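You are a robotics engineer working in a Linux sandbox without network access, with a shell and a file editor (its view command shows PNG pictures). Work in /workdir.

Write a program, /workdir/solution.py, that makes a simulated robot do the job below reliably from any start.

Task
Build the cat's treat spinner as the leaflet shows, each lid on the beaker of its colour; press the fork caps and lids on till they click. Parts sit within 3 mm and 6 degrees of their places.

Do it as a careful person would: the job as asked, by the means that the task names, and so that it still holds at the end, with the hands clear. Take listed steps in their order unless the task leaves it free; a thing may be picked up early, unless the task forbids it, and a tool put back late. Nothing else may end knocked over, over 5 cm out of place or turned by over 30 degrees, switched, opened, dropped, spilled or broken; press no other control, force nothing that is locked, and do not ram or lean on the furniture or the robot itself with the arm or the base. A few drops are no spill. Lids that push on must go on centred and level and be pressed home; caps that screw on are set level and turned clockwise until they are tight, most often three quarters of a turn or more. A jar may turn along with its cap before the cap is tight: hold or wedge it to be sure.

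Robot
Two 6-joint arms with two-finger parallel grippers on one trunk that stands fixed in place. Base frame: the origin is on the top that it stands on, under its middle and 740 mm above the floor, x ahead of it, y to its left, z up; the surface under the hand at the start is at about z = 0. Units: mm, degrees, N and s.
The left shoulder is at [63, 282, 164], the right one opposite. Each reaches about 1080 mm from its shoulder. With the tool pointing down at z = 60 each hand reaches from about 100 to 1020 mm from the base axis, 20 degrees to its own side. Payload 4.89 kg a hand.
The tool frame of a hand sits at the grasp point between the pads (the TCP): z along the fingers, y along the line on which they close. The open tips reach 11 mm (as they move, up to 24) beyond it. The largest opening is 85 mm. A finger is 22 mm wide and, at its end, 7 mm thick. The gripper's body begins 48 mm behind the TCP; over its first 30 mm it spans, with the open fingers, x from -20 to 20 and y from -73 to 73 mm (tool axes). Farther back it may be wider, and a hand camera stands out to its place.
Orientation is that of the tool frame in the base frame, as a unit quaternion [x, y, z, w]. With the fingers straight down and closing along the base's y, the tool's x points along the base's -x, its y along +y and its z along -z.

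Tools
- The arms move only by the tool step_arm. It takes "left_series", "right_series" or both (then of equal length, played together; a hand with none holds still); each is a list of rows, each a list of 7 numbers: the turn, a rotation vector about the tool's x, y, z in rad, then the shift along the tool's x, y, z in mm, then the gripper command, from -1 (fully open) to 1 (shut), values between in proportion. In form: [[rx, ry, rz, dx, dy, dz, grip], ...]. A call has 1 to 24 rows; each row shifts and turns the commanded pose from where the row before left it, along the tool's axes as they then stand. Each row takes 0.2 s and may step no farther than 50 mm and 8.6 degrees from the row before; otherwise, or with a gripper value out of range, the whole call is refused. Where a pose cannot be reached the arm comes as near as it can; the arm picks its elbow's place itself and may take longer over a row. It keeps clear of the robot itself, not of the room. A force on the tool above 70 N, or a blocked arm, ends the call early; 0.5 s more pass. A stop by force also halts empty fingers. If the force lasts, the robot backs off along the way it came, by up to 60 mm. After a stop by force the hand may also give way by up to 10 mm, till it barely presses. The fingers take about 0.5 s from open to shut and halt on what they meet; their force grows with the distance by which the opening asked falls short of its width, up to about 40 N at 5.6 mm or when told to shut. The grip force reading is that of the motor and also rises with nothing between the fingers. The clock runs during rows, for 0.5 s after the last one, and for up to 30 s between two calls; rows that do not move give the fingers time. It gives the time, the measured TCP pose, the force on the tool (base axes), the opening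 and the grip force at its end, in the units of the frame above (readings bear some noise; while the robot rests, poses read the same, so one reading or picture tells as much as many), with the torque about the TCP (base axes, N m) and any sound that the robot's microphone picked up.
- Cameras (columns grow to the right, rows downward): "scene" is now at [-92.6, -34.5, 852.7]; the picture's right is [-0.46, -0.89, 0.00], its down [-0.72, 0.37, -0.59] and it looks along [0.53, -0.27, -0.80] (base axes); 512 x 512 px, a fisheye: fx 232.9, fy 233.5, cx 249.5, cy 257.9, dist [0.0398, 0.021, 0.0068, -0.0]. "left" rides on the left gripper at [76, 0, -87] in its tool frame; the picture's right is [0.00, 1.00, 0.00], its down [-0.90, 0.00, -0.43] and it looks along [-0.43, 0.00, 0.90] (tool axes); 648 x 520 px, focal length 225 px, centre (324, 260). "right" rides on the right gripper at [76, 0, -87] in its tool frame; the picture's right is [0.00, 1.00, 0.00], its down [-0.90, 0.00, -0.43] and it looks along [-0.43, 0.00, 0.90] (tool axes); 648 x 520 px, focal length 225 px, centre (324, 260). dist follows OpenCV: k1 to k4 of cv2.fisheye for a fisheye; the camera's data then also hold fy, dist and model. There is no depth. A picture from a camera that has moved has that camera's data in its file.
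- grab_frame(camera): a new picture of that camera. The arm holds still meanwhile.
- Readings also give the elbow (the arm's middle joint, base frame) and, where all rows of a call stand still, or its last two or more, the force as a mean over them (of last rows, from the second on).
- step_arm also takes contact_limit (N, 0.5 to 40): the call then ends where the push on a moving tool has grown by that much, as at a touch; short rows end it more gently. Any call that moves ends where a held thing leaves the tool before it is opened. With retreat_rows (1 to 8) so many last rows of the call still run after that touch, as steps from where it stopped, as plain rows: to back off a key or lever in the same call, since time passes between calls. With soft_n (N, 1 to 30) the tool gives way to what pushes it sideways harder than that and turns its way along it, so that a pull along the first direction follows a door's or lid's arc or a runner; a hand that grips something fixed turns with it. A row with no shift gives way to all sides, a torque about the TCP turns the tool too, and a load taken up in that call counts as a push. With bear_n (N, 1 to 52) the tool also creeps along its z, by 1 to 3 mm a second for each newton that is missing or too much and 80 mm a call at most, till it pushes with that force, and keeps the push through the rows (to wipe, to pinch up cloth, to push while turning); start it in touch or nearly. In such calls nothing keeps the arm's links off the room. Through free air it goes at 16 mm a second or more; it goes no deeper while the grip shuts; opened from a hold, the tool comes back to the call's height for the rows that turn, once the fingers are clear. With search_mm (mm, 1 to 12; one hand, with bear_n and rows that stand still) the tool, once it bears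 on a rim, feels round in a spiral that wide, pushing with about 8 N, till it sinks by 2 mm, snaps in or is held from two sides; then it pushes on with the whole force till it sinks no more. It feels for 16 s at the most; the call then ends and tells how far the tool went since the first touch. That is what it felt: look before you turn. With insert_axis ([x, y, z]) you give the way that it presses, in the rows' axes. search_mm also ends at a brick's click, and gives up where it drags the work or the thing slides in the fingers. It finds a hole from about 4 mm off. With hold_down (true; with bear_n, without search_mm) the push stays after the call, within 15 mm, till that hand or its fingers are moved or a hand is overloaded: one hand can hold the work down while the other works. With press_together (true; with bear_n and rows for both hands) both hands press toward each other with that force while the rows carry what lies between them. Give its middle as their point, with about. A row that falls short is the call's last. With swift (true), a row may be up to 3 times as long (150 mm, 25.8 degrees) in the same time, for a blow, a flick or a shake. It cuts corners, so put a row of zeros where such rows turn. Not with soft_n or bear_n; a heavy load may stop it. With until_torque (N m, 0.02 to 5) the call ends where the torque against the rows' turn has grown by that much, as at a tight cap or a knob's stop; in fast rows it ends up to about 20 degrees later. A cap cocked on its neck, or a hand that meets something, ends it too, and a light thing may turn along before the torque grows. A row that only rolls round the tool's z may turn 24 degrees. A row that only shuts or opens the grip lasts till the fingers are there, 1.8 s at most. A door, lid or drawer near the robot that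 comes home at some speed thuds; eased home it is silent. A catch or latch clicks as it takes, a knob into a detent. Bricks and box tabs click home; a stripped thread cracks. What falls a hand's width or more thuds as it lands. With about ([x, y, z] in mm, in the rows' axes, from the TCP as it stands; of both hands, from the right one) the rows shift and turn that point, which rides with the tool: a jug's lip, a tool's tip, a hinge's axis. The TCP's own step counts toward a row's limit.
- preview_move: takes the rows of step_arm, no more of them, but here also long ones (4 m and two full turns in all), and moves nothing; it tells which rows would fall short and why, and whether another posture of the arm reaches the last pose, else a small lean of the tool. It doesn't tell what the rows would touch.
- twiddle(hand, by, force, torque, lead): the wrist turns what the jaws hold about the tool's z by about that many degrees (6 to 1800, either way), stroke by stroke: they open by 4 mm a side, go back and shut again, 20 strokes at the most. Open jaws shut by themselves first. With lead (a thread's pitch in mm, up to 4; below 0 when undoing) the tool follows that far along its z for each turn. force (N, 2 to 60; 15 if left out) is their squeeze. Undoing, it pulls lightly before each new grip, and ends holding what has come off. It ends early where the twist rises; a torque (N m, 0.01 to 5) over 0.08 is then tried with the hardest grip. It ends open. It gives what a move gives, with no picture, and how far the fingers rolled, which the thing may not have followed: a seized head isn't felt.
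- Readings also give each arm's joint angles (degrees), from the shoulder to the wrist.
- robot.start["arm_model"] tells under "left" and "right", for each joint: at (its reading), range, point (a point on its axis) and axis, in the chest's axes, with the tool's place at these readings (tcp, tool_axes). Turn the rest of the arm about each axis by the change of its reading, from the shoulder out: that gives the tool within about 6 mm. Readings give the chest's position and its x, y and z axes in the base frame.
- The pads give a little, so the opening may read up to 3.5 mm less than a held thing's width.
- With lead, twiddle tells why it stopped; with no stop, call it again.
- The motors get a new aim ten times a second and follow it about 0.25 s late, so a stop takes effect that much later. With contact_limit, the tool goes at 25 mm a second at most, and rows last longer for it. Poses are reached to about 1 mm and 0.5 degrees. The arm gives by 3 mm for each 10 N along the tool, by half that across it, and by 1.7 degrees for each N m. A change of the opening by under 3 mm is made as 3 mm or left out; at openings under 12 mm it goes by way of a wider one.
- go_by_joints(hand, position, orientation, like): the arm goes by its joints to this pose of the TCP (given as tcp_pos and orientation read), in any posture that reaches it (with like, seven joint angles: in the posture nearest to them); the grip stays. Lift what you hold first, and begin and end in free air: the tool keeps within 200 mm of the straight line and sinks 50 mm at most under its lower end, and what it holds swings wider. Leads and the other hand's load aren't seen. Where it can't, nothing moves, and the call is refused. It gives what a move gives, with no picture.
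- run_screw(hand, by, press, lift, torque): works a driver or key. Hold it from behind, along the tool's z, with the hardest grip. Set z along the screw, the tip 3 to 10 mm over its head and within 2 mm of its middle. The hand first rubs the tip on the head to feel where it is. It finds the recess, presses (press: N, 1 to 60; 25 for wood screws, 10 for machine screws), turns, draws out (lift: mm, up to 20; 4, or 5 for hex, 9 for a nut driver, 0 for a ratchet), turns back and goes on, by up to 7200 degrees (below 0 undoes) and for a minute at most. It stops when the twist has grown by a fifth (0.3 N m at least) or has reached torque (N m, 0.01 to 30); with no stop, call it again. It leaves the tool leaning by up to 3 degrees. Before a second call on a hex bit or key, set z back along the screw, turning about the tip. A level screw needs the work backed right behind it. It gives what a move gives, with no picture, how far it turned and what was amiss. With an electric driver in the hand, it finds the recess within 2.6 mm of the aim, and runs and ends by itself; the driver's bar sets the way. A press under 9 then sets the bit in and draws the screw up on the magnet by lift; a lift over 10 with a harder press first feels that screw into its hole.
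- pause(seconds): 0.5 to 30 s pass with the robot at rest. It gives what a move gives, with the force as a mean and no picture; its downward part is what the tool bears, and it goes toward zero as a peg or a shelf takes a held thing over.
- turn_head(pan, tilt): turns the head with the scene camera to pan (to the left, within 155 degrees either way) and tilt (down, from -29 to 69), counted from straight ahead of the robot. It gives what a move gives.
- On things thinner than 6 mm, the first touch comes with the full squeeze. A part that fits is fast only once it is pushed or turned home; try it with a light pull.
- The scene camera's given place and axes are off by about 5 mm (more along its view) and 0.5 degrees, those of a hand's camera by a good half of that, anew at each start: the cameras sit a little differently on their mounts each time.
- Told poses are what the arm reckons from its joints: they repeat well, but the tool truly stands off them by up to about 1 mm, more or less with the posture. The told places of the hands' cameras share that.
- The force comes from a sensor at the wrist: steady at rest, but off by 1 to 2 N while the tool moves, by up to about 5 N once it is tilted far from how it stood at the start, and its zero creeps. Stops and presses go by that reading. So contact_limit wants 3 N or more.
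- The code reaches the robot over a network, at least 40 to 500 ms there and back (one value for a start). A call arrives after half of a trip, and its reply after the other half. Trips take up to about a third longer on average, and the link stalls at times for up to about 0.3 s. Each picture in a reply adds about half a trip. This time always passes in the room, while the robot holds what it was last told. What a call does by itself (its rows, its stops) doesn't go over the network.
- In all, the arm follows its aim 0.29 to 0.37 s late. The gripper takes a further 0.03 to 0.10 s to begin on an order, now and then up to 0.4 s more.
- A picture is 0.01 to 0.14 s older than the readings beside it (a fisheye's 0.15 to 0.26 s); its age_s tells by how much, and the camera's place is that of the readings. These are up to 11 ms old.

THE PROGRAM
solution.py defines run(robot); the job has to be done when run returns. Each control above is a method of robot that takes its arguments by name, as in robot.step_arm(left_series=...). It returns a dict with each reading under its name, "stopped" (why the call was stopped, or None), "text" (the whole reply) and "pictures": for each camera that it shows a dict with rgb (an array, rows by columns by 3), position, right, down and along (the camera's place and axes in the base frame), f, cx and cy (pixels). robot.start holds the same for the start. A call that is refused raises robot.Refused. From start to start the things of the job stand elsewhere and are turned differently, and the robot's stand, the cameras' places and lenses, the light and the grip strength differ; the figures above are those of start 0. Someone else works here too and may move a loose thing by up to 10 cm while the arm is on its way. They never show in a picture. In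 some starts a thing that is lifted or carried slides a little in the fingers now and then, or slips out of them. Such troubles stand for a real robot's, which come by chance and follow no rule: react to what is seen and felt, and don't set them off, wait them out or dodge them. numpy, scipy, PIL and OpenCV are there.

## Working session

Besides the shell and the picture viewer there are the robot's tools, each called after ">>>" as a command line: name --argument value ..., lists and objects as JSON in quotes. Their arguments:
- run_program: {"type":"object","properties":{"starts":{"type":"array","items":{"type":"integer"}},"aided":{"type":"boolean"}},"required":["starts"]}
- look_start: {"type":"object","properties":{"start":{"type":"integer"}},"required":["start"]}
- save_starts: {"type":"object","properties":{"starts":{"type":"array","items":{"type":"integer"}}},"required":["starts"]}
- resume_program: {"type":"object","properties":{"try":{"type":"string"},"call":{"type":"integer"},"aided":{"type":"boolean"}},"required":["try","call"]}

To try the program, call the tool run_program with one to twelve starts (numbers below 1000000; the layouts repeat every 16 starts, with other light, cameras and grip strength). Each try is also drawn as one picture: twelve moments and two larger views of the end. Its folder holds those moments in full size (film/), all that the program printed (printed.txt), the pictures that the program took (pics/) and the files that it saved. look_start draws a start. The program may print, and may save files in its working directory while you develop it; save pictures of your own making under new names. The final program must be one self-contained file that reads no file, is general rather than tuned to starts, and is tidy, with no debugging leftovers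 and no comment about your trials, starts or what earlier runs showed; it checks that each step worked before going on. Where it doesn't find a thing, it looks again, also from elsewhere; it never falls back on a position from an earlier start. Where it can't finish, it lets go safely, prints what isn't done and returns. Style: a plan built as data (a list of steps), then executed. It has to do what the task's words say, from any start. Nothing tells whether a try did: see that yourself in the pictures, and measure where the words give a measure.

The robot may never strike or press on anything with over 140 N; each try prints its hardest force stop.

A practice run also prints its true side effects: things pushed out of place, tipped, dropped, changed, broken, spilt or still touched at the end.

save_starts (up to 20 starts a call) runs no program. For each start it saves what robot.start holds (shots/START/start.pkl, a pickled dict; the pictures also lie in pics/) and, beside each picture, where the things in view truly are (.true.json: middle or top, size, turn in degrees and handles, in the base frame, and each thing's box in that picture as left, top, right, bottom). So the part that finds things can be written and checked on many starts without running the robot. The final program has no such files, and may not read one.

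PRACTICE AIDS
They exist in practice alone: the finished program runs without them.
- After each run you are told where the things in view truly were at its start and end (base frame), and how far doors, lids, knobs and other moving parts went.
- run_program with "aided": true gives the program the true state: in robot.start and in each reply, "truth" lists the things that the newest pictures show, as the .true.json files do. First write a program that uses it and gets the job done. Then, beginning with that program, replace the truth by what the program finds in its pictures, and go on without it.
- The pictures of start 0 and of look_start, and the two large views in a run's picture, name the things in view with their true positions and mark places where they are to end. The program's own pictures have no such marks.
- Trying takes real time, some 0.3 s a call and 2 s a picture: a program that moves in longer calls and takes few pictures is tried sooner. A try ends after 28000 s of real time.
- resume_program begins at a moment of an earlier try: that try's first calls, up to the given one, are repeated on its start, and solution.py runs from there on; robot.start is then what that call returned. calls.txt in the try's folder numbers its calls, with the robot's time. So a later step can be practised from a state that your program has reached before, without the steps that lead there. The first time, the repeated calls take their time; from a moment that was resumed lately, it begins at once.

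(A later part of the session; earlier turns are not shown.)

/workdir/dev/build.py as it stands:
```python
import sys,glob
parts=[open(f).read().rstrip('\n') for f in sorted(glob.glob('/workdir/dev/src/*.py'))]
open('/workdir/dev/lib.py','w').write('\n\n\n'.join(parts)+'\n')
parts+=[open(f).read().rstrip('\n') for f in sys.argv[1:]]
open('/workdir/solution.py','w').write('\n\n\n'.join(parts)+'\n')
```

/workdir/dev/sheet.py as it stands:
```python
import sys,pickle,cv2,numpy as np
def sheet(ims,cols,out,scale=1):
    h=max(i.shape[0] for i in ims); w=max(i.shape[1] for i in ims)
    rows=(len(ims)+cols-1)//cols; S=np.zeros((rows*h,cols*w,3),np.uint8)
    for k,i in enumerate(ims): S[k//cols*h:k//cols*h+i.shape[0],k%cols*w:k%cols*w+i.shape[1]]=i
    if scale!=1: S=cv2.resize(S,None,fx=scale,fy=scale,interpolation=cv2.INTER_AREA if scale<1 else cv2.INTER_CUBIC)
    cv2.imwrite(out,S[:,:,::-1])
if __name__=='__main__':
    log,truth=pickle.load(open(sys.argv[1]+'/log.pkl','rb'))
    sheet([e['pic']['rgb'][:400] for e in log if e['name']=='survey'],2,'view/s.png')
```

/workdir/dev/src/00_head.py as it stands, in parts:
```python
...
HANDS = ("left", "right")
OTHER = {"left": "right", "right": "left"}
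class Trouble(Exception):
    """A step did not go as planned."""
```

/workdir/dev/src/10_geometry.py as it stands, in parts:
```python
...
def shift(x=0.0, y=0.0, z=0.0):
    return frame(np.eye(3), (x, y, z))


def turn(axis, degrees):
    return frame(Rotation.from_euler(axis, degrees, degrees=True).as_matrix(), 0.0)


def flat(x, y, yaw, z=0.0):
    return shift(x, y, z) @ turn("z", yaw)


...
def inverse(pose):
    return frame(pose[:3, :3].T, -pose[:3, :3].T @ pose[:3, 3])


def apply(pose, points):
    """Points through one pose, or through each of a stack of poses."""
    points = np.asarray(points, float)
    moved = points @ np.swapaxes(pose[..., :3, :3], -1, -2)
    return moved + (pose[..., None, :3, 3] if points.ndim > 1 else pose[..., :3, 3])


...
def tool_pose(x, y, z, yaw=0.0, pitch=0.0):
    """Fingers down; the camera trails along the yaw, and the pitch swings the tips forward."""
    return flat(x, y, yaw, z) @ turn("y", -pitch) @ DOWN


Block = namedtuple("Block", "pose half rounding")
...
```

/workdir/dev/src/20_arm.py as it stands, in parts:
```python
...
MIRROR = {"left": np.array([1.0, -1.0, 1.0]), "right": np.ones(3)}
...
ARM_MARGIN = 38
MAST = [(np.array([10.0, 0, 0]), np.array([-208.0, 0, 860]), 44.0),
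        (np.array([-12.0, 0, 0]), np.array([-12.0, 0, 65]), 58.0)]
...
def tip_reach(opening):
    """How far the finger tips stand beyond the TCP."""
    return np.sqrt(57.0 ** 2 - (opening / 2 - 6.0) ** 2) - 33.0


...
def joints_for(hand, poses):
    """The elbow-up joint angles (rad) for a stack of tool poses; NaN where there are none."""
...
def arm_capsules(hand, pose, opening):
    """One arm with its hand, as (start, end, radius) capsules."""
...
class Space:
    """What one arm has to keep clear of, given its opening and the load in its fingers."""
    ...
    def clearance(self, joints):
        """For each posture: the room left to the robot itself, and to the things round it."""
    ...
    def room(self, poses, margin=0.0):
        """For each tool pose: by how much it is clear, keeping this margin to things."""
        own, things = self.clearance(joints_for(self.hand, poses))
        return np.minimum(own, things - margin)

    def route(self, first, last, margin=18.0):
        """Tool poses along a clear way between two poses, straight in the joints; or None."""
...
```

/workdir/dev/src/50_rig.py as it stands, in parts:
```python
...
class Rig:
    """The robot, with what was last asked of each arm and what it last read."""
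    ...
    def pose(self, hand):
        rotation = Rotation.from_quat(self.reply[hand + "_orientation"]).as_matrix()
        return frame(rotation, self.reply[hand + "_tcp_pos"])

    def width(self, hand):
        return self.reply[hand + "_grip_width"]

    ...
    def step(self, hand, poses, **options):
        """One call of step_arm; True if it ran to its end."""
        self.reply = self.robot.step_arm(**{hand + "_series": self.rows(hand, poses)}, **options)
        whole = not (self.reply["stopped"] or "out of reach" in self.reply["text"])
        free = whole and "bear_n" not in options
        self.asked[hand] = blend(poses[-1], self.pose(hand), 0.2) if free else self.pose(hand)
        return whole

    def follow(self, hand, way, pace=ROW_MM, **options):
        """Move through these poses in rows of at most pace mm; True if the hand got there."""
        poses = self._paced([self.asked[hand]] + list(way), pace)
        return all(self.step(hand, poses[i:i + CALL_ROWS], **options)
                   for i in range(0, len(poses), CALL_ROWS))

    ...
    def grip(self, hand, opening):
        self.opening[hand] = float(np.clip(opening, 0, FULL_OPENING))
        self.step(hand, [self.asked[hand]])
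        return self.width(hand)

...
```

View /workdir/view/s.png

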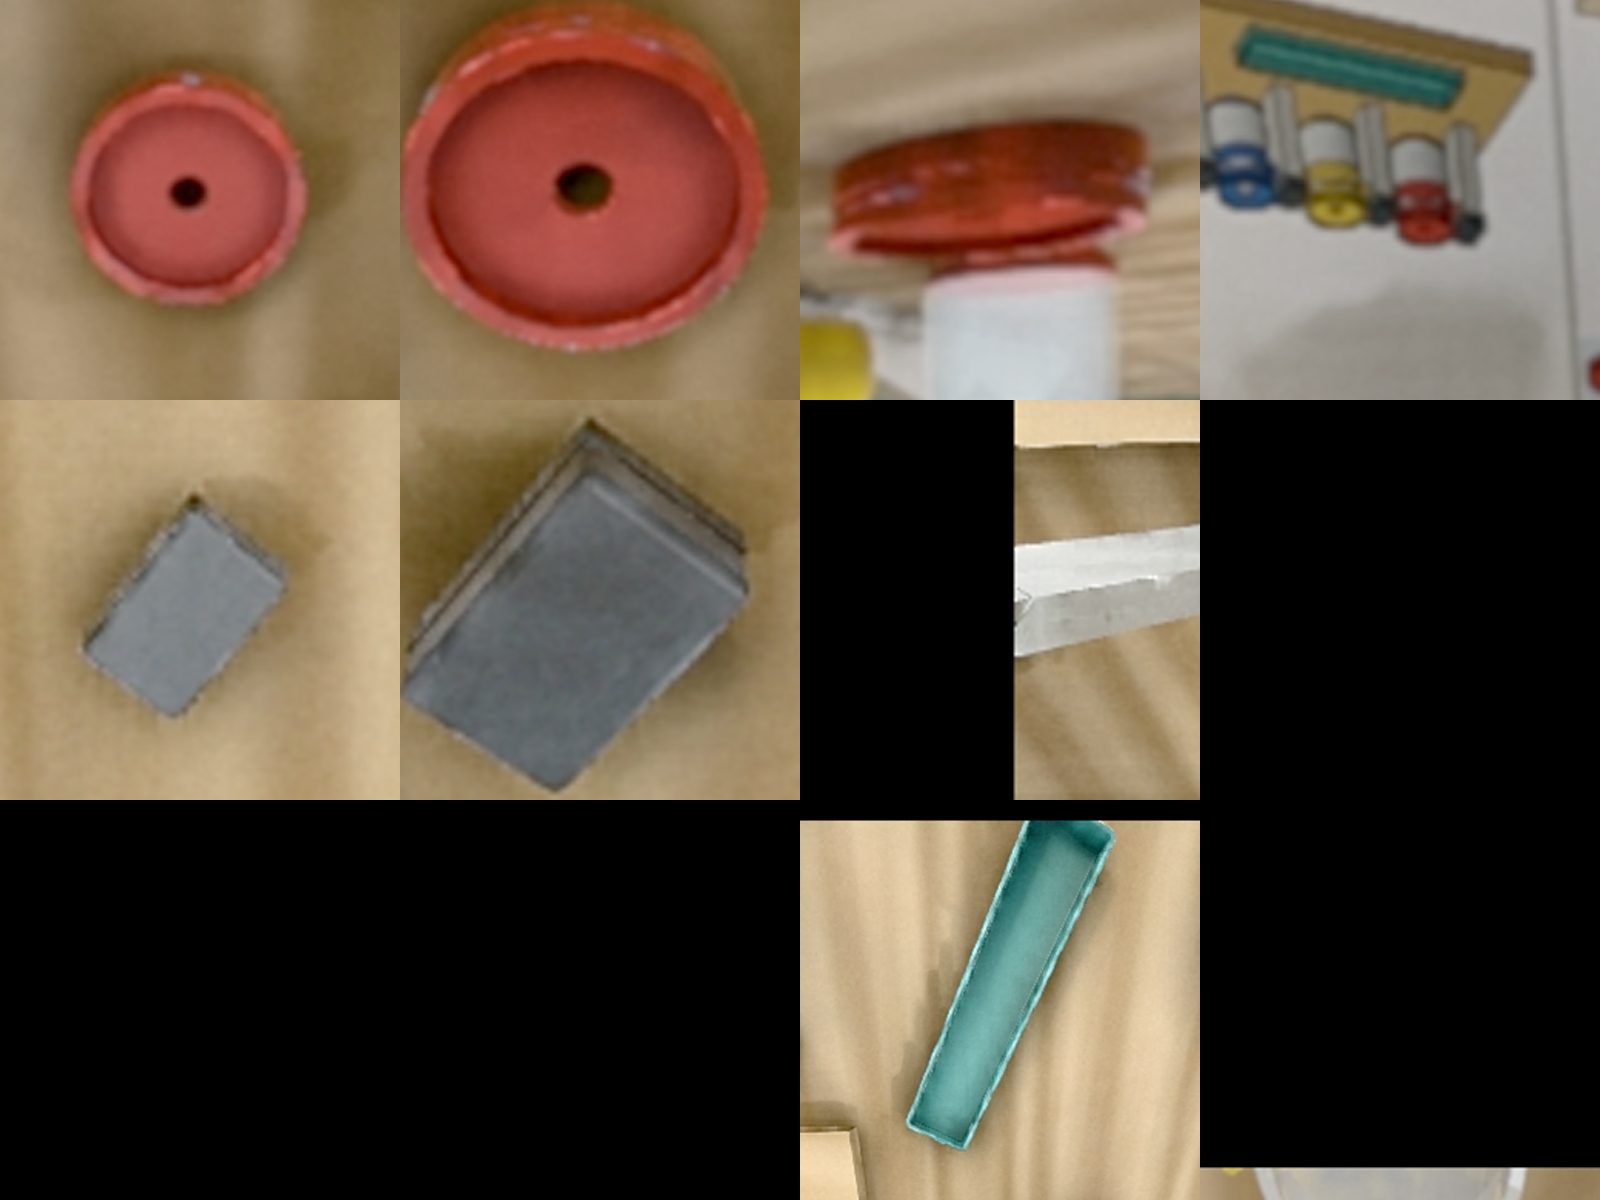

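```bash
cd /workdir && cat > dev/x_mech.py <<'E'
import pickle,time
B=flat(290.7,-66.3,-88.7)
KIND=dict(trough=((100,25,11),0,50,11),upright=((9,15,56.5),0,30,90),beaker=((41.5,25,40),10,50,60),cap=((12,18.5,8.5),0,37,4),lid=((28.5,28.5,8),28.5,57,4))
PARTS=dict(trough=('trough',119,198,-25),u0=('upright',418,67,41),u1=('upright',138,38,168),u2=('upright',288,281,-159),u3=('upright',412,353,-90),
 rb=('beaker',479,-146,-104),yb=('beaker',410,-460,-51),bb=('beaker',345,-327,-115),c0=('cap',448,203,-128),c1=('cap',354,194,160),c2=('cap',645,190,-85),c3=('cap',313,334,164),
 rl=('lid',440,-269,0),bl=('lid',219,-389,0),yl=('lid',149,-287,0))
class X:
    def __init__(s,robot,done={}):
        s.robot=robot; s.rig=Rig(robot); s.log=[]
        s.pose={n:flat(*p[1:]) for n,p in PARTS.items()}; s.pose.update(done); s.held={}
        for h in HANDS: s.rig.opening[h]=85 if s.rig.width(h)>80 else s.rig.width(h)
    def blocks(s,skip=None):
        out=[Block(flat(644,-100,-90,0)@shift(0,-96,0)@turn('x',-27)@shift(0,5,150),np.array([210,6,150.]),0),Block(flat(644,-100,-90,132)@shift(0,50,0),np.array([210,50,133.]),0),Block(B@shift(z=13.5),np.array([160,85,13.5]),0)]
        for n,T in s.pose.items():
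            if n!=skip and n not in s.held.values():
                half,r=KIND[PARTS[n][0]][:2]; out.append(Block(T@shift(z=half[2]),np.array(half,float),r))
        return out
    def space(s,h,skip=None,opening=None):
        caps=MAST+[(a,b,r+ARM_MARGIN) for a,b,r in arm_capsules(OTHER[h],s.rig.pose(OTHER[h]),85)]
        load=None
        if h in s.held:
            half=np.array(KIND[PARTS[s.held[h]][0]][0]); pts=np.array(list(itertools.product(*[np.linspace(-a,a,int(a/12)+2) for a in half])))+[0,0,half[2]]
            load=np.c_[apply(inverse(s.grasp),pts),np.ones(len(pts))]
        return Space(h,opening or max(s.rig.width(h),1),s.blocks(skip),caps,load)
    def go(s,h,T):
        way=s.space(h).route(s.rig.asked[h],T)
        if way is None: raise Trouble('no way %s %s'%(h,T[:3,3]))
        if not s.rig.follow(h,way): raise Trouble('fail '+s.rig.reply['text'][:300])
    def shot(s,c,name):
        r=s.robot.grab_frame(camera=c)
        s.log.append(dict(cam=c,name=name,pic=r['pictures'][c],poses={h:s.rig.pose(h) for h in HANDS},opening={h:s.rig.width(h) for h in HANDS},truth=r.get('truth'),held={h:(n,s.grasp) for h,n in s.held.items()},parts=dict(s.pose)))
    def park(s,h): s.go(h,tool_pose(420,-340*MIRROR[h][1],400))
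    def settle(s,h,T):
        s.rig.follow(h,[T])
        for _ in range(2):
            E=T@inverse(s.rig.pose(h)); d=T[:3,3]-s.rig.pose(h)[:3,3]
            if np.abs(d).max()<.35: break
            s.rig.follow(h,[shift(*d)@s.rig.asked[h]])
    def pick(s,h,n,target):
        half,r,w,tip=KIND[PARTS[n][0]]; best=None
        yaws=range(0,360,15) if PARTS[n][0]=='lid' else (0,180)
        sp=s.space(h,n,min(85,w+22))
        for y in yaws:
            G=tool_pose(0,0,tip+tip_reach(w),y)
            for f in (0,180):
                tg=target@turn('z',f-(y if PARTS[n][0]=='lid' else 0))
                sc=min(sp.room([shift(z=k)@s.pose[n]@G for k in (0,40,100)]).min(),3)+min(sp.clearance(joints_for(h,[shift(z=k)@tg@G for k in (0,60)]))[0].min(),10)-abs(joints_for(h,[s.pose[n]@G,tg@G])[:,5]).sum()*.3
                if best is None or sc>best[0]: best=sc,G,tg
        sc,G,tg=best; T=s.pose[n]@G
        s.go(h,shift(z=110)@T); s.shot(h,'pre '+n); s.rig.grip(h,min(85,w+22)); s.rig.follow(h,[shift(z=45)@T]); s.shot(h,'pre '+n)
        s.settle(h,shift(z=8)@T); s.rig.follow(h,[T],pace=8,contact_limit=10)
        wd=s.rig.grip(h,0); s.held[h]=n; s.grasp=G
        s.rig.follow(h,[shift(z=15)@T],pace=10); s.rig.follow(h,[shift(z=125)@T]); s.shot(h,'held '+n)
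        print('pick',n,'score',round(sc,1),'width',wd,s.rig.width(h),s.rig.reply[h+'_grasp_force'])
        return tg
    def tell(s,h,what):
        P=inverse(B)@s.rig.pose(h)@inverse(s.grasp); r=s.rig.reply
        snd=[l for l in r['text'].split('\n') if 'sound' in l.lower() or 'click' in l.lower()]
        print('  ',what,P[:3,3].round(1),'F',r[h+'_force'],'w',r[h+'_grip_width'],str(r['stopped'])[:70],snd)
    def lower(s,h,tg,above,deep=4):
        T=tg@s.grasp
        s.go(h,shift(z=above+35)@T); s.shot(h,'over'); s.settle(h,shift(z=above)@T); s.shot(h,'at')
        s.rig.follow(h,[shift(z=-deep)@T],pace=4,contact_limit=6); s.tell(h,'lower')
    def press(s,h,f,**o):
        s.rig.step(h,[s.rig.asked[h]]*o.pop('n',6),bear_n=f,**o); s.tell(h,'press %d'%f)
    def release(s,h,tg):
        n=s.held.pop(h); s.pose[n]=tg
        s.rig.asked[h]=s.rig.pose(h); s.rig.grip(h,min(85,KIND[PARTS[n][0]][2]+16)); T=s.rig.asked[h]
        s.rig.follow(h,[shift(z=50)@T],pace=20); s.shot(h,'after '+n);s.rig.follow(h,[shift(z=110)@T]); s.rig.grip(h,85); s.shot(h,'after '+n)
    def save(s): pickle.dump(s.log,open('log.pkl','wb'))
SX=[-129.15,-43.05,43.05,129.15]
E
cat > dev/x_m1.py <<'E'
def run(robot):
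    x=X(robot)
    try:
        for h in HANDS:
            T=x.rig.asked[h].copy(); T[2,3]=380; x.rig.follow(h,[T])
        x.park('right'); h='left'
        tg=x.pick(h,'trough',B@shift(0,-46,20)); x.lower(h,tg,11,8); x.press(h,12); x.release(h,tg)
        for n,sx in zip(('u0','u1','u2','u3'),SX[::-1]):
            tg=x.pick(h,n,B@shift(sx,30,9)); x.lower(h,tg,22); x.press(h,10,search_mm=4,n=2); x.release(h,tg)
        x.park('left'); h='right'
        for n,sx in zip(('rb','yb','bb'),(-86.1,0,86.1)):
            tg=x.pick(h,n,B@shift(sx,30,45)); x.lower(h,tg,30,12); x.press(h,6); x.release(h,tg)
        x.park(h)
    except Trouble as e: print('TROUBLE',e)
    x.save()
E
python3 dev/build.py dev/x_mech.py dev/x_m1.py
```

```text
(no output)
```

>>> run_program --starts '[0]' --aided true

```text
start 0: the program ran to its end; ended at 256 s after 146 calls; force stops 0; side effects: ts beaker0 is still touched; picture: runs/010_start0/film.png
truly, at the start (base frame, mm): spinner base middle [291.0, -66.0, 14.0], turned -89.0 degrees; treat trough middle [119.0, 198.0, 11.0], turned -25.0 degrees; upright middle [418.0, 67.0, 57.0], turned 41.0 degrees; upright middle [138.0, 38.0, 57.0], turned 168.0 degrees; upright middle [288.0, 281.0, 57.0], turned -159.0 degrees; upright middle [412.0, 353.0, 57.0], turned -90.0 degrees; red beaker middle [479.0, -146.0, 40.0], turned -104.0 degrees; yellow beaker middle [410.0, -460.0, 40.0], turned -51.0 degrees; blue beaker middle [345.0, -327.0, 40.0], turned -115.0 degrees; fork cap middle [448.0, 203.0, 9.0], turned -128.0 degrees; fork cap middle [354.0, 194.0, 9.0], turned 160.0 degrees; fork cap middle [645.0, 190.0, 9.0], turned -85.0 degrees; fork cap middle [313.0, 334.0, 9.0], turned 164.0 degrees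; red lid middle [440.0, -269.0, 8.0], turned 72.0 degrees; leaflet middle [644.0, -100.0, 133.0], turned -90.0 degrees
truly, at the end (base frame, mm): spinner base middle [288.0, -67.0, 14.0], turned -89.0 degrees; treat trough middle [119.0, 198.0, 11.0], turned -25.0 degrees; upright middle [321.0, -195.0, 66.0], turned -89.0 degrees; upright middle [319.0, -109.0, 66.0], turned 91.0 degrees; upright middle [317.0, -23.0, 66.0], turned 92.0 degrees; upright middle [315.0, 63.0, 66.0], turned 91.0 degrees; red beaker middle [479.0, -146.0, 165.0], turned -104.0 degrees; yellow beaker middle [410.0, -460.0, 40.0], turned -51.0 degrees; blue beaker middle [345.0, -327.0, 40.0], turned -115.0 degrees; fork cap middle [448.0, 203.0, 9.0], turned -128.0 degrees; fork cap middle [354.0, 194.0, 9.0], turned 160.0 degrees; fork cap middle [645.0, 190.0, 9.0], turned -85.0 degrees; fork cap middle [313.0, 334.0, 9.0], turned 164.0 degrees; red lid middle [440.0, -269.0, 8.0], turned 72.0 degrees; yellow lid middle [149.0, -287.0, 8.0], turned 90.0 degrees; blue lid middle [219.0, -389.0, 8.0], turned -44.0 degrees
pick trough score -89.3 width 0.0 0.0 28.5
   lower [ -0.3 -46.   12.9] F [0.2, 0.2, -0.1] w 0.0 None []
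   press 12 [ -0.3 -45.9  12. ] F [-2.5, 3.2, 13.7] w 0.0 None []
pick u0 score 12.5 width 30.0 30.0 39.8
   lower [128.7  30.3   9.8] F [-0.3, 0.0, 0.9] w 30.0 stopped in row 7 (left hand): the force on the tool changed by as much []
   press 10 [127.5  28.7   8.9] F [-0.6, 2.7, 6.7] w 30.0 None []
pick u1 score 12.6 width 30.0 30.0 39.7
   lower [42.3 28.7 25.5] F [-1.5, 1.5, 0.0] w 30.0 stopped in row 4 (left hand): the force on the tool changed by as much []
   press 10 [43.3 28.9  8.8] F [-0.1, 0.5, 1.3] w 30.0 stopped in row 2 (left hand): it sank and bears again, or is held from []
pick u2 score 12.7 width 30.0 30.0 39.6
   lower [-42.8  28.8  25.7] F [-0.7, 0.6, -0.8] w 30.0 stopped in row 4 (left hand): the force on the tool changed by as much []
   press 10 [-42.6  28.4   9.7] F [0.2, 0.7, 0.1] w 30.0 stopped in row 2 (left hand): it sank and bears again, or is held from []
pick u3 score 12.3 width 30.0 30.0 39.5
   lower [-129.3   29.2   25. ] F [0.0, 1.2, -0.6] w 30.0 stopped in row 4 (left hand): the force on the tool changed by as much []
   press 10 [-128.9   27.9    8.9] F [2.7, 5.0, 8.5] w 30.0 None []
pick rb score 12.4 width 50.0 50.0 39.6
TROUBLE no way right [318.73889886  20.45845867 190.74011537]
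```

View /workdir/runs/010_start0/film.png

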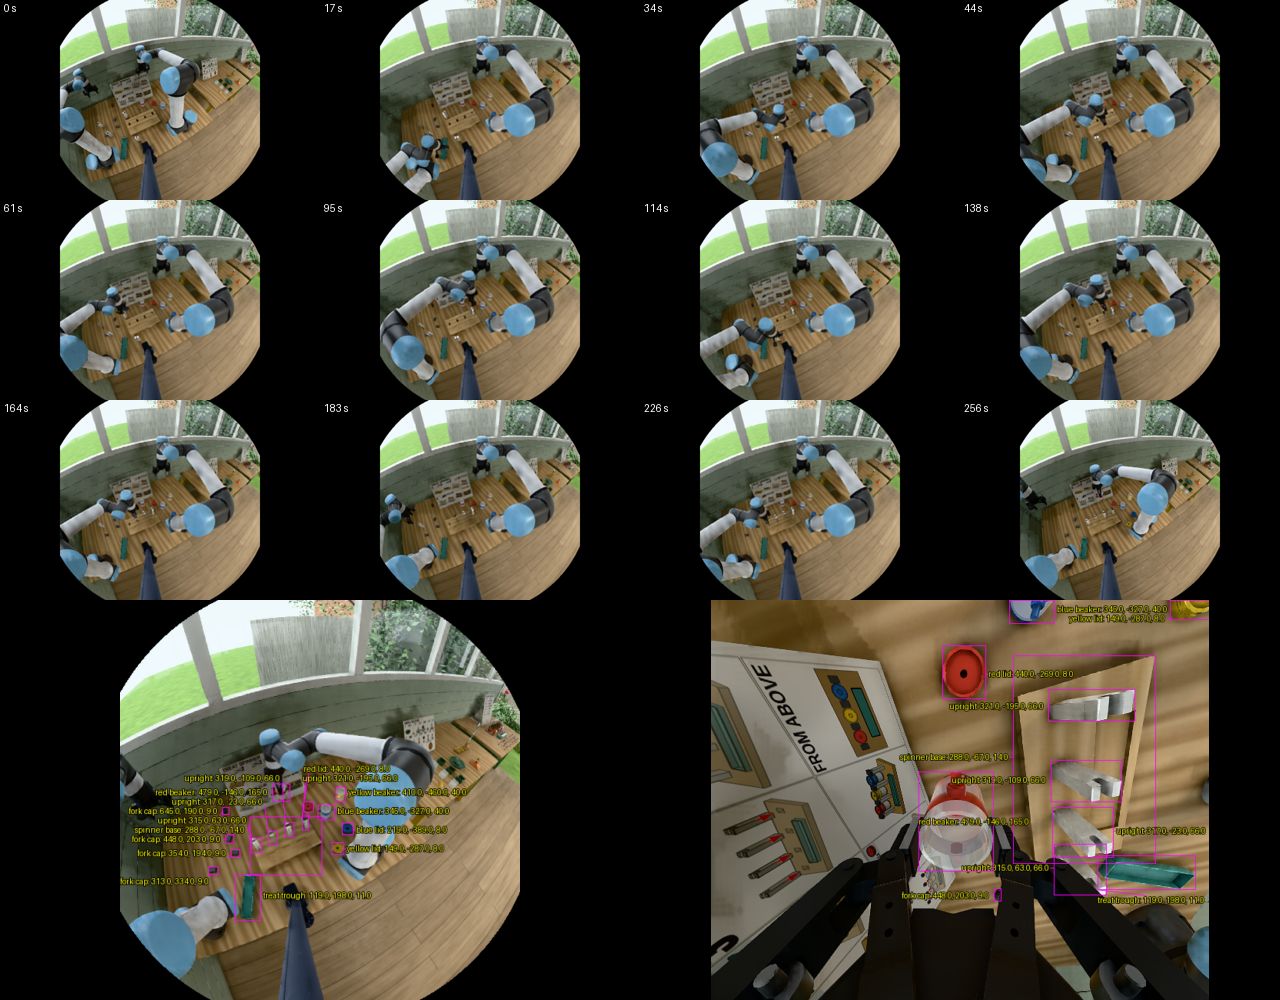

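```bash
cd /workdir && head -24 runs/010_start0/calls.txt | cut -c1-260; python3 - <<'E'
import sys; sys.path.insert(0,'dev')
from lib import *
np.set_printoptions(suppress=True,precision=1)
for off in (-60,-30,0,30,60):
  for y in (0,180):
    T=flat(119,198,-25)@tool_pose(off,0,32,y)
    sp=Space('left',72,[],MAST); q=joints_for('left',[T]); print(off,y,np.degrees(q),sp.clearance(q))
E
```

```text
1 1.6 s step_arm
2 3.2 s step_arm
3 5.5 s step_arm
4 9.4 s step_arm
5 9.8 s grab_frame
6 11.4 s step_arm
7 12.8 s step_arm
8 13.2 s grab_frame
9 14.6 s step_arm
10 15.9 s step_arm
11 17.1 s step_arm
12 18.4 s step_arm
13 20.3 s step_arm
14 21.5 s step_arm
15 23.2 s step_arm
16 23.5 s grab_frame
17 26.6 s step_arm
18 27.0 s grab_frame
19 28.4 s step_arm
20 29.6 s step_arm
21 30.8 s step_arm
22 31.2 s grab_frame
23 33.7 s step_arm
24 35.9 s step_arm
-60 0 [[ 45.7 -44.2 164.  119.8  90.   20.7]] (array([-99.]), array([-99.]))
-60 180 [[  45.7  -44.2  164.   119.8   90.  -159.3]] (array([-99.]), array([-99.]))
-30 0 [[ 42.1 -36.3 162.7 126.4  90.   17.1]] (array([-99.]), array([-99.]))
-30 180 [[  42.1  -36.3  162.7  126.4   90.  -162.9]] (array([-99.]), array([-99.]))
0 0 [[ 39.4 -28.8 160.8 132.1  90.   14.4]] (array([-99.]), array([-99.]))
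0 180 [[  39.4  -28.8  160.8  132.1   90.  -165.6]] (array([-99.]), array([-99.]))
30 0 [[ 37.4 -22.  158.4 136.5  90.   12.4]] (array([1.1]), array([16.5]))
30 180 [[  37.4  -22.   158.4  136.5   90.  -167.6]] (array([1.1]), array([16.5]))
60 0 [[ 35.9 -16.  155.6 139.6  90.   10.9]] (array([20.3]), array([16.5]))
60 180 [[  35.9  -16.   155.6  139.6   90.  -169.1]] (array([-99.]), array([-99.]))
```

```bash
cd /workdir && python3 - <<'E'
s=open('dev/x_mech.py').read()
s=s.replace("G=tool_pose(0,0,tip+tip_reach(w),y)","G=tool_pose(45 if n=='trough' else 0,0,tip+tip_reach(w),y)")
s=s.replace("s.go(h,shift(z=above+35)@T)","s.go(h,shift(z=above+60)@T)")
s=s.replace("s.tell(h,'lower')","s.tell(h,'lower'); return (inverse(tg)@s.rig.pose(h)@inverse(s.grasp))[2,3]")
open('dev/x_mech.py','w').write(s)
s=open('dev/x_m1.py').read()
s=s.replace("x.lower(h,tg,22); x.press(h,10,search_mm=4,n=2); x.release(h,tg)","z=x.lower(h,tg,22)\n            if z>5: x.press(h,10,search_mm=4,n=2)\n            x.release(h,tg)")
open('dev/x_m1.py','w').write(s)
E
python3 dev/build.py dev/x_mech.py dev/x_m1.py
```

```text
(no output)
```

>>> run_program --starts '[0]' --aided true

```text
start 0: the program ran to its end; ended at 314 s after 212 calls; force stops 0; side effects: none; picture: runs/011_start0/film.png
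truly, at the start (base frame, mm): spinner base middle [291.0, -66.0, 14.0], turned -89.0 degrees; treat trough middle [119.0, 198.0, 11.0], turned -25.0 degrees; upright middle [418.0, 67.0, 57.0], turned 41.0 degrees; upright middle [138.0, 38.0, 57.0], turned 168.0 degrees; upright middle [288.0, 281.0, 57.0], turned -159.0 degrees; upright middle [412.0, 353.0, 57.0], turned -90.0 degrees; red beaker middle [479.0, -146.0, 40.0], turned -104.0 degrees; yellow beaker middle [410.0, -460.0, 40.0], turned -51.0 degrees; blue beaker middle [345.0, -327.0, 40.0], turned -115.0 degrees; fork cap middle [448.0, 203.0, 9.0], turned -128.0 degrees; fork cap middle [354.0, 194.0, 9.0], turned 160.0 degrees; fork cap middle [645.0, 190.0, 9.0], turned -85.0 degrees; fork cap middle [313.0, 334.0, 9.0], turned 164.0 degrees; red lid middle [440.0, -269.0, 8.0], turned 72.0 degrees; leaflet middle [644.0, -100.0, 133.0], turned -90.0 degrees
truly, at the end (base frame, mm): spinner base middle [291.0, -66.0, 14.0], turned -89.0 degrees; treat trough middle [244.0, -68.0, 31.0], turned -89.0 degrees; upright middle [324.0, -195.0, 66.0], turned -88.0 degrees; upright middle [322.0, -108.0, 66.0], turned 91.0 degrees; upright middle [320.0, -23.0, 66.0], turned 91.0 degrees; upright middle [318.0, 63.0, 66.0], turned 92.0 degrees; red beaker middle [319.0, 21.0, 91.0], turned -88.0 degrees; yellow beaker middle [440.0, -420.0, 40.0], turned -60.0 degrees; blue beaker middle [323.0, -152.0, 91.0], turned -89.0 degrees; fork cap middle [448.0, 203.0, 9.0], turned -128.0 degrees; fork cap middle [354.0, 194.0, 9.0], turned 160.0 degrees; fork cap middle [645.0, 190.0, 9.0], turned -85.0 degrees; fork cap middle [313.0, 334.0, 9.0], turned 164.0 degrees; red lid middle [440.0, -269.0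, 8.0], turned 72.0 degrees; yellow lid middle [149.0, -287.0, 8.0], turned 90.0 degrees; blue lid middle [219.0, -389.0, 8.0], turned -44.0 degrees
pick trough score 12.8 width 50.0 50.0 40.0
   lower [  0.7 -46.3  20.3] F [-0.6, 1.3, 3.8] w 50.0 stopped in row 5 (left hand): the force on the tool changed by as much []
   press 12 [  0.8 -46.4  20. ] F [-3.7, 4.3, 12.4] w 50.0 None []
pick u0 score 12.5 width 30.0 30.0 39.8
   lower [129.5  30.3   8.1] F [0.0, 0.4, 0.6] w 30.0 stopped in row 7 (left hand): the force on the tool changed by as much []
pick u1 score 12.6 width 30.0 30.0 39.7
   lower [42.6 30.   9.6] F [-0.3, 0.7, 0.6] w 30.0 stopped in row 7 (left hand): the force on the tool changed by as much []
pick u2 score 12.7 width 30.0 30.0 39.9
   lower [-42.1  30.    8.8] F [0.1, 0.4, 0.8] w 30.0 stopped in row 7 (left hand): the force on the tool changed by as much []
pick u3 score 12.3 width 30.0 30.0 39.9
   lower [-129.1   29.6    9.6] F [-1.0, 1.0, 0.4] w 30.0 stopped in row 7 (left hand): the force on the tool changed by as much []
pick rb score 12.4 width 50.0 50.0 39.3
   lower [-86.4  30.5  51.4] F [-0.7, -0.7, 0.5] w 50.0 stopped in row 8 (right hand): the force on the tool changed by as muc []
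   press 6 [-86.6  30.7  51.3] F [-1.4, -1.0, 7.4] w 50.0 None []
pick yb score 12.6 width 50.0 0.0 15.7
   lower [-0.1 29.5 33.5] F [-0.3, -0.6, -0.3] w 0.0 None []
   press 6 [ 0.1 29.5 20.3] F [0.0, -0.4, 0.0] w 0.0 None []
pick bb score 12.3 width 50.0 50.0 39.4
   lower [86.2 30.  50.7] F [0.5, 0.1, -0.1] w 50.0 stopped in row 9 (right hand): the force on the tool changed by as muc []
   press 6 [86.1 30.2 50.6] F [0.0, -0.7, 7.0] w 50.0 None []
```

```bash
cd /workdir && python3 - <<'E'
import pickle,cv2,numpy as np,sys
sys.path.insert(0,'dev')
from sheet import sheet
L=pickle.load(open('runs/011_start0/log.pkl','rb'))
print([(i,e['name']) for i,e in enumerate(L)])
sheet([L[i]['pic']['rgb'][:460] for i in (2,4,5,37,39,40,42,43,44,51,53,55)],3,'view/s.png',0.85)
E
sed -n 155,190p runs/011_start0/calls.txt | tr '\n' ';'
```

```text
[(0, 'pre trough'), (1, 'pre trough'), (2, 'held trough'), (3, 'over'), (4, 'at'), (5, 'after trough'), (6, 'after trough'), (7, 'pre u0'), (8, 'pre u0'), (9, 'held u0'), (10, 'over'), (11, 'at'), (12, 'after u0'), (13, 'after u0'), (14, 'pre u1'), (15, 'pre u1'), (16, 'held u1'), (17, 'over'), (18, 'at'), (19, 'after u1'), (20, 'after u1'), (21, 'pre u2'), (22, 'pre u2'), (23, 'held u2'), (24, 'over'), (25, 'at'), (26, 'after u2'), (27, 'after u2'), (28, 'pre u3'), (29, 'pre u3'), (30, 'held u3'), (31, 'over'), (32, 'at'), (33, 'after u3'), (34, 'after u3'), (35, 'pre rb'), (36, 'pre rb'), (37, 'held rb'), (38, 'over'), (39, 'at'), (40, 'after rb'), (41, 'after rb'), (42, 'pre yb'), (43, 'pre yb'), (44, 'held yb'), (45, 'over'), (46, 'at'), (47, 'after yb'), (48, 'after yb'), (49, 'pre bb'), (50, 'pre bb'), (51, 'held bb'), (52, 'over'), (53, 'at'), (54, 'after bb'), (55, 'after bb')]
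155 228.6 s step_arm;156 230.5 s step_arm;157 230.8 s grab_frame;158 235.7 s step_arm;159 236.1 s grab_frame;160 237.7 s step_arm;161 239.2 s step_arm;162 239.5 s grab_frame;163 240.9 s step_arm;164 242.2 s step_arm;165 243.4 s step_arm;166 244.8 s step_arm;167 247.2 s step_arm;168 248.6 s step_arm;169 250.3 s step_arm;170 250.7 s grab_frame;171 255.8 s step_arm;172 256.1 s grab_frame;173 257.8 s step_arm;174 259.0 s step_arm;175 260.2 s step_arm;176 260.6 s grab_frame;177 264.1 s step_arm;178 266.3 s step_arm;179 267.9 s step_arm;180 269.6 s step_arm;181 270.0 s grab_frame;182 271.6 s step_arm;183 273.1 s step_arm;184 273.5 s grab_frame;185 276.0 s step_arm;186 276.4 s grab_frame;187 278.0 s step_arm;188 279.5 s step_arm;189 279.8 s grab_frame;190 281.3 s step_arm;
```

View /workdir/view/s.png

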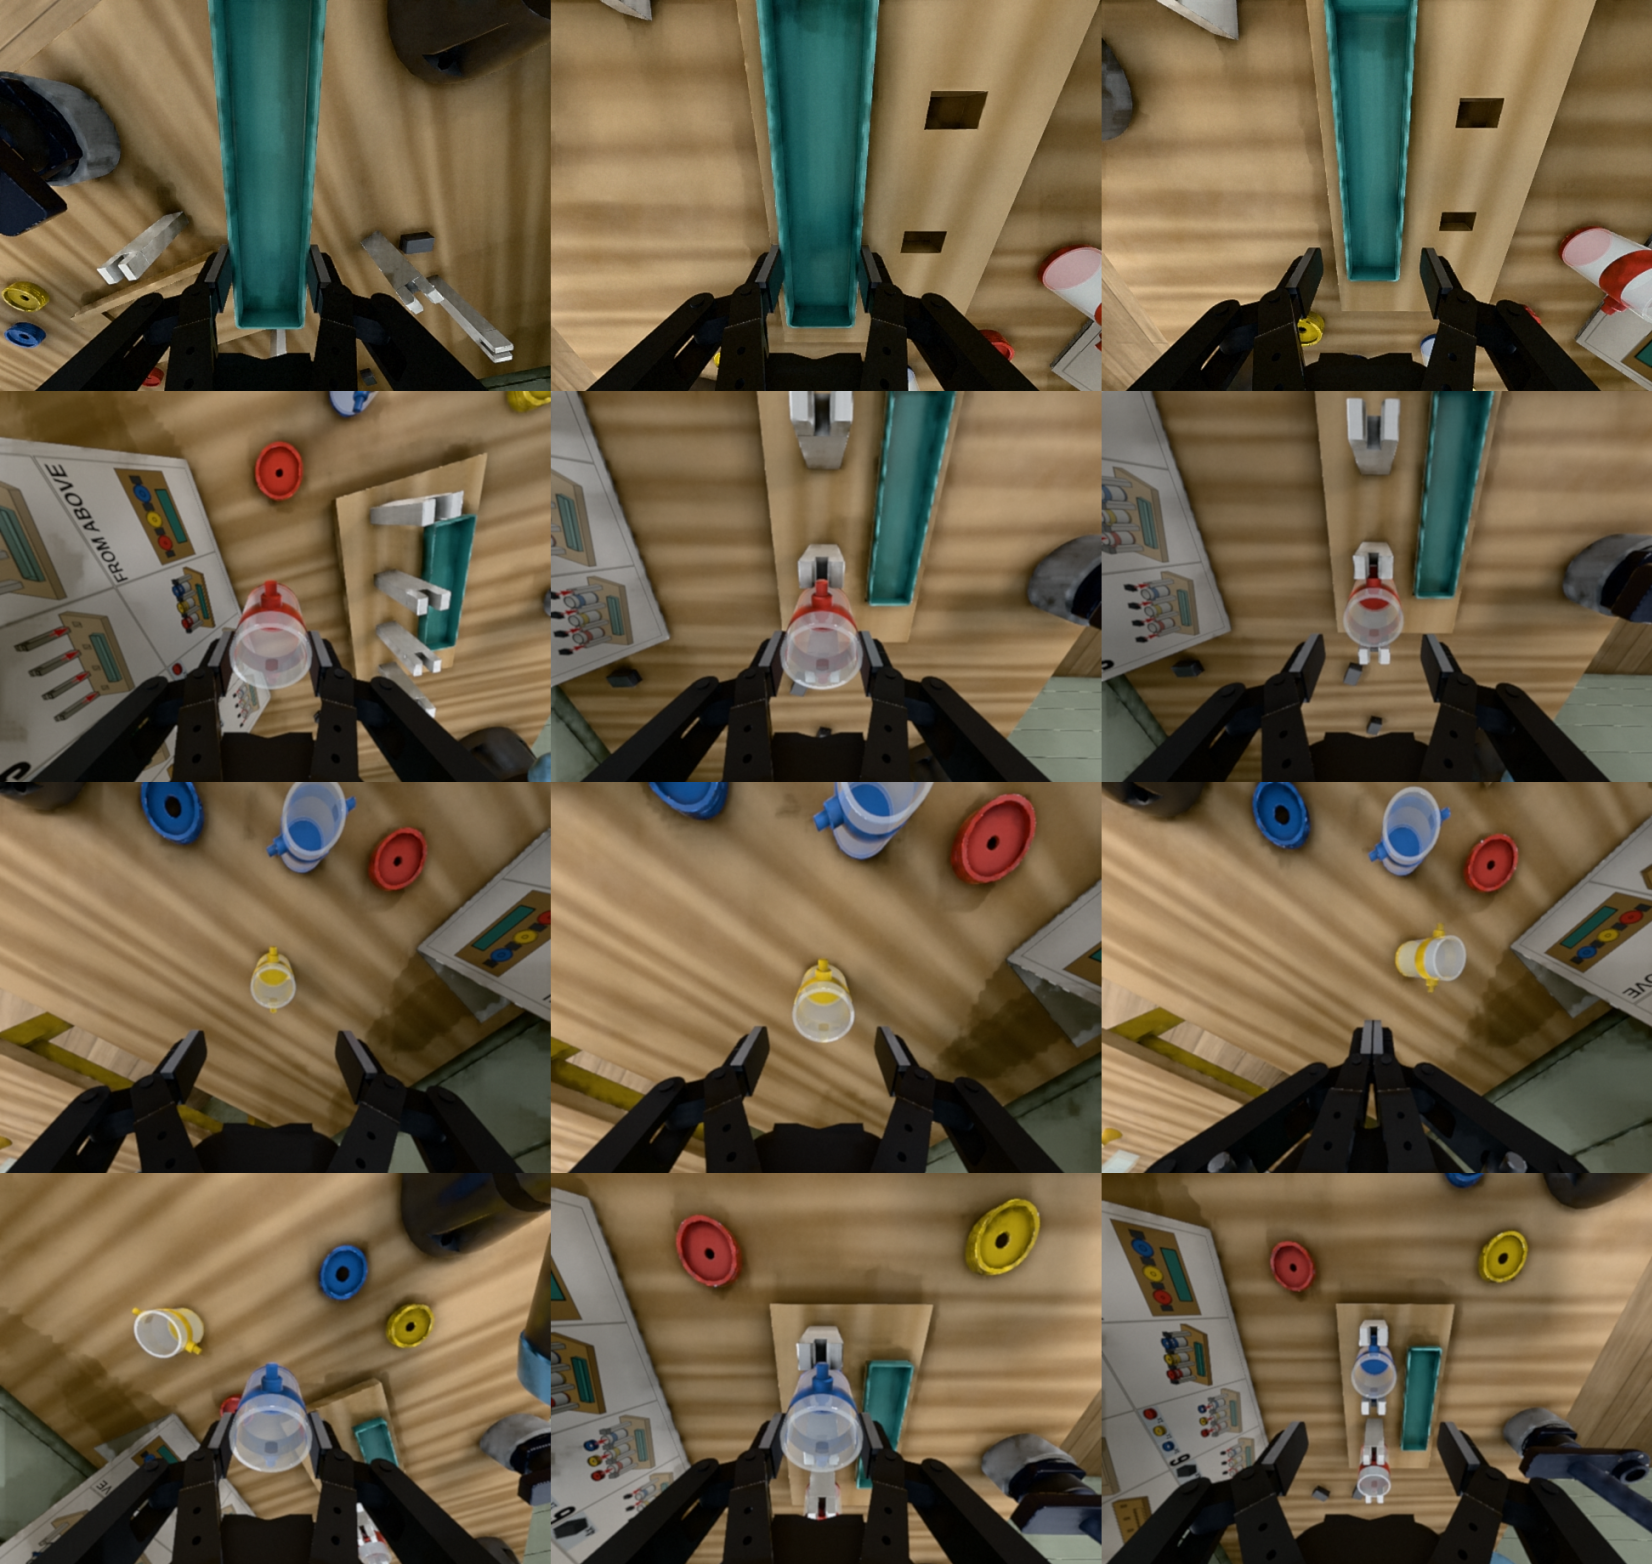

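```bash
cd /workdir && cat > dev/x_m2.py <<'E'
class Spy:
    def __init__(s,r): s.r=r; s.start=r.start; s.f=open('texts.txt','w'); s.n=0
    def __getattr__(s,k):
        def f(**a):
            r=getattr(s.r,k)(**a); s.n+=1
            s.f.write('--- %d %s %s\n%s\n'%(s.n,k,{x:(y if 'series' not in x else len(y)) for x,y in a.items()},r['text'])); s.f.flush(); return r
        return f
def run(robot):
    robot=Spy(robot)
    done={n:B@shift(sx,30,9) for n,sx in zip(('u0','u1','u2','u3'),SX[::-1])}
    done.update(trough=B@shift(0,-46,20),rb=B@shift(-86.1,30,51),bb=B@shift(86.1,30,51),yb=flat(440,-420,-60))
    x=X(robot,done)
    try:
        h='right'
        tg=x.pick(h,'yb',B@shift(0,30,51)); x.lower(h,tg,24,5); x.release(h,tg)
        x.park(h); h='left'
        for n,sx in zip(('c0','c1','c2','c3'),SX[::-1]):
            tg=x.pick(h,n,B@shift(sx,30,108)); x.lower(h,tg,19,5)
            for f in (8,15,25,40): x.press(h,f)
            x.release(h,tg)
        x.park(h); h='right'
        for n,sx in (('rl',-86.1),):
            tg=x.pick(h,n,B@shift(sx,30,122)); x.lower(h,tg,15,5)
            for f in (8,15,25,40): x.press(h,f)
            x.release(h,tg)
        x.park(h)
    except Trouble as e: print('TROUBLE',e)
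    x.save()
E
python3 dev/build.py dev/x_mech.py dev/x_m2.py; tail -3 runs/011_start0/calls.txt
```

```text
210 310.0 s step_arm
211 310.4 s grab_frame
212 313.9 s step_arm
```

>>> resume_program --try "011_start0" --call 212 --aided true

```text
start 0: the program ran to its end; ended at 580 s after 172 calls; force stops 0; side effects: none; picture: runs/012_start0/film.png
truly, at the start (base frame, mm): spinner base middle [291.0, -66.0, 14.0], turned -89.0 degrees; treat trough middle [119.0, 198.0, 11.0], turned -25.0 degrees; upright middle [418.0, 67.0, 57.0], turned 41.0 degrees; upright middle [138.0, 38.0, 57.0], turned 168.0 degrees; upright middle [288.0, 281.0, 57.0], turned -159.0 degrees; upright middle [412.0, 353.0, 57.0], turned -90.0 degrees; red beaker middle [479.0, -146.0, 40.0], turned -104.0 degrees; yellow beaker middle [410.0, -460.0, 40.0], turned -51.0 degrees; blue beaker middle [345.0, -327.0, 40.0], turned -115.0 degrees; fork cap middle [448.0, 203.0, 9.0], turned -128.0 degrees; fork cap middle [354.0, 194.0, 9.0], turned 160.0 degrees; fork cap middle [645.0, 190.0, 9.0], turned -85.0 degrees; fork cap middle [313.0, 334.0, 9.0], turned 164.0 degrees; red lid middle [440.0, -269.0, 8.0], turned 72.0 degrees; leaflet middle [644.0, -100.0, 133.0], turned -90.0 degrees
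truly, at the end (base frame, mm): spinner base middle [291.0, -66.0, 14.0], turned -89.0 degrees; treat trough middle [244.0, -68.0, 31.0], turned -89.0 degrees; upright middle [324.0, -195.0, 66.0], turned -89.0 degrees; upright middle [322.0, -109.0, 66.0], turned 91.0 degrees; upright middle [320.0, -23.0, 66.0], turned 91.0 degrees; upright middle [318.0, 63.0, 66.0], turned 91.0 degrees; red beaker middle [319.0, 21.0, 91.0], turned -88.0 degrees; yellow beaker middle [321.0, -65.0, 91.0], turned 91.0 degrees; blue beaker middle [323.0, -152.0, 91.0], turned -89.0 degrees; fork cap middle [324.0, -195.0, 125.0], turned 91.0 degrees; fork cap middle [322.0, -109.0, 125.0], turned 91.0 degrees; fork cap middle [320.0, -23.0, 125.0], turned -89.0 degrees; fork cap middle [318.0, 63.0, 125.0], turned 91.0 degrees; red lid middle [319.0, 21.0, 131.0], turned 169.0 degrees; yellow lid middle [149.0, -287.0, 8.0], turned 90.0 degrees; blue lid middle [219.0, -389.0, 8.0], turned -44.0 degrees
pick yb score 12.5 width 50.0 50.0 39.7
   lower [-0.2 30.5 51.4] F [-0.3, -0.7, 0.6] w 50.0 stopped in row 8 (right hand): the force on the tool changed by as muc []
pick c0 score 12.5 width 36.8 36.8 39.4
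   lower [128.9  30.2 117.9] F [0.3, 0.4, 1.5] w 36.8 stopped in row 5 (left hand): the force on the tool changed by as much []
   press 8 [129.5  30.5 117.7] F [-0.6, 1.0, 6.8] w 36.8 None []
   press 15 [130.3  30.9 117.3] F [-1.1, 1.6, 14.6] w 36.8 None []
   press 25 [129.7  30.6 116.6] F [-1.2, 3.3, 23.5] w 36.8 None []
   press 40 [130.3  31.2 116. ] F [-3.1, 4.2, 39.6] w 36.8 None []
pick c1 score 12.8 width 36.8 36.8 39.5
   lower [ 43.4  30.1 115.6] F [-0.1, 0.7, 1.2] w 36.8 stopped in row 6 (left hand): the force on the tool changed by as much []
   press 8 [ 43.8  30.3 115.4] F [-0.4, 0.9, 7.3] w 36.8 None []
   press 15 [ 43.6  31.1 115.1] F [-0.8, 0.6, 13.8] w 36.8 None []
   press 25 [ 44.2  31.  113.7] F [-1.1, 2.6, 25.1] w 36.8 None []
   press 40 [ 45.3  31.  113.4] F [-2.4, 2.5, 38.2] w 36.8 None []
pick c2 score 12.4 width 36.8 36.8 39.9
   lower [-42.9  31.1 121.6] F [-0.6, 0.2, 1.9] w 36.8 stopped in row 4 (left hand): the force on the tool changed by as much []
   press 8 [-42.9  31.  121.4] F [-0.7, 0.6, 7.8] w 36.8 None []
   press 15 [-42.7  31.2 121.2] F [-1.4, 0.1, 15.1] w 36.8 None []
   press 25 [-42.7  31.  120.5] F [-2.0, 1.5, 24.7] w 36.8 None []
   press 40 [-41.5  31.6 119.9] F [-3.1, 1.9, 38.9] w 36.8 None []
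pick c3 score 12.6 width 36.8 36.8 39.8
   lower [-129.    29.9  115.7] F [0.6, 0.8, 1.1] w 36.8 stopped in row 5 (left hand): the force on the tool changed by as much []
   press 8 [-129.4   30.4  115.6] F [-0.6, 0.8, 7.2] w 36.8 None []
   press 15 [-128.8   30.5  115.4] F [-0.5, 1.1, 14.7] w 36.8 None []
   press 25 [-127.7   31.1  115.3] F [-1.2, 1.5, 24.4] w 36.8 None []
   press 40 [-127.9   31.2  113.9] F [-3.7, 1.5, 40.3] w 36.8 None []
pick rl score 12.7 width 56.8 56.8 39.2
   lower [-86.3  29.7 123.1] F [-0.4, -0.3, -1.3] w 56.8 stopped in row 5 (right hand): the force on the tool changed by as muc []
   press 8 [-86.9  30.5 122.6] F [-1.5, -1.1, 8.8] w 56.8 None []
   press 15 [-86.6  30.6 122.5] F [-1.5, -0.5, 13.6] w 56.8 None []
   press 25 [-87.6  30.9 121.9] F [-1.7, -1.7, 23.4] w 56.8 None []
   press 40 [-87.9  31.5 106.5] F [-1.7, -0.7, 27.8] w 55.6 None []
```

```bash
cd /workdir && grep -n -i -E "click|sound|thud|hear" runs/012_start0/texts.txt | head -20; grep -A22 "bear_n': 40" runs/012_start0/texts.txt | cut -c1-400 | tail -24; python3 - <<'E'
import pickle,cv2,numpy as np,sys
sys.path.insert(0,'dev')
from sheet import sheet
L=pickle.load(open('runs/012_start0/log.pkl','rb'))
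print([(i,e['name']) for i,e in enumerate(L)])
sheet([L[i]['pic']['rgb'][100:420,160:490] for i in (8,9,11,12,16,18,19,23,25,26,30,32,33,37,39,40)],4,'view/s.png',1.2)
E
```

```text
837:heard: snap
1375:heard: snap
1913:heard: snap
2431:heard: snap
2828:heard: snap
--
--- 165 step_arm {'right_series': 6, 'bear_n': 40}
time: 568.3
left_tcp_pos: [419.4, 340.4, 392.9]
left_orientation: [0.001, 1.0, 0.002, -0.001]
left_force: [0.0, 0.7, 0.3]
left_mean force: [0.05, 0.65, 0.09]
left_torque: [-0.12, -0.01, 0.02]
left_grip_width: 84.8
left_grasp_force: 0.1
left_joint angles: [-8.6, -19.5, 0.0, 99.2, 79.6, 90.3, -8.7]
left_elbow: [-79.0, 392.0, 565.0]
right_tcp_pos: [320.1, 22.0, 129.9]
right_orientation: [0.714, -0.7, -0.002, -0.006]
right_force: [-1.7, -0.7, 27.8]
right_mean force: [-2.37, -1.14, 26.72]
right_torque: [-0.04, 0.07, -0.03]
right_grip_width: 55.6
right_grasp_force: 36.5
right_joint angles: [44.3, 8.6, 0.0, 114.4, 123.6, 89.8, -46.8]
right_elbow: [101.1, -370.9, 584.0]
right joints allow a turn about the tool's z of: [220.0, -120.0]
chest position: [-0.0, 0.0, 163.8]
chest axes: [[1.0, 0.0, 0.0003], [0.0, 1.0, 0.0], [-0.0003, 0.0, 1.0]]
[(0, 'pre yb'), (1, 'pre yb'), (2, 'held yb'), (3, 'over'), (4, 'at'), (5, 'after yb'), (6, 'after yb'), (7, 'pre c0'), (8, 'pre c0'), (9, 'held c0'), (10, 'over'), (11, 'at'), (12, 'after c0'), (13, 'after c0'), (14, 'pre c1'), (15, 'pre c1'), (16, 'held c1'), (17, 'over'), (18, 'at'), (19, 'after c1'), (20, 'after c1'), (21, 'pre c2'), (22, 'pre c2'), (23, 'held c2'), (24, 'over'), (25, 'at'), (26, 'after c2'), (27, 'after c2'), (28, 'pre c3'), (29, 'pre c3'), (30, 'held c3'), (31, 'over'), (32, 'at'), (33, 'after c3'), (34, 'after c3'), (35, 'pre rl'), (36, 'pre rl'), (37, 'held rl'), (38, 'over'), (39, 'at'), (40, 'after rl'),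 (41, 'after rl')]
```

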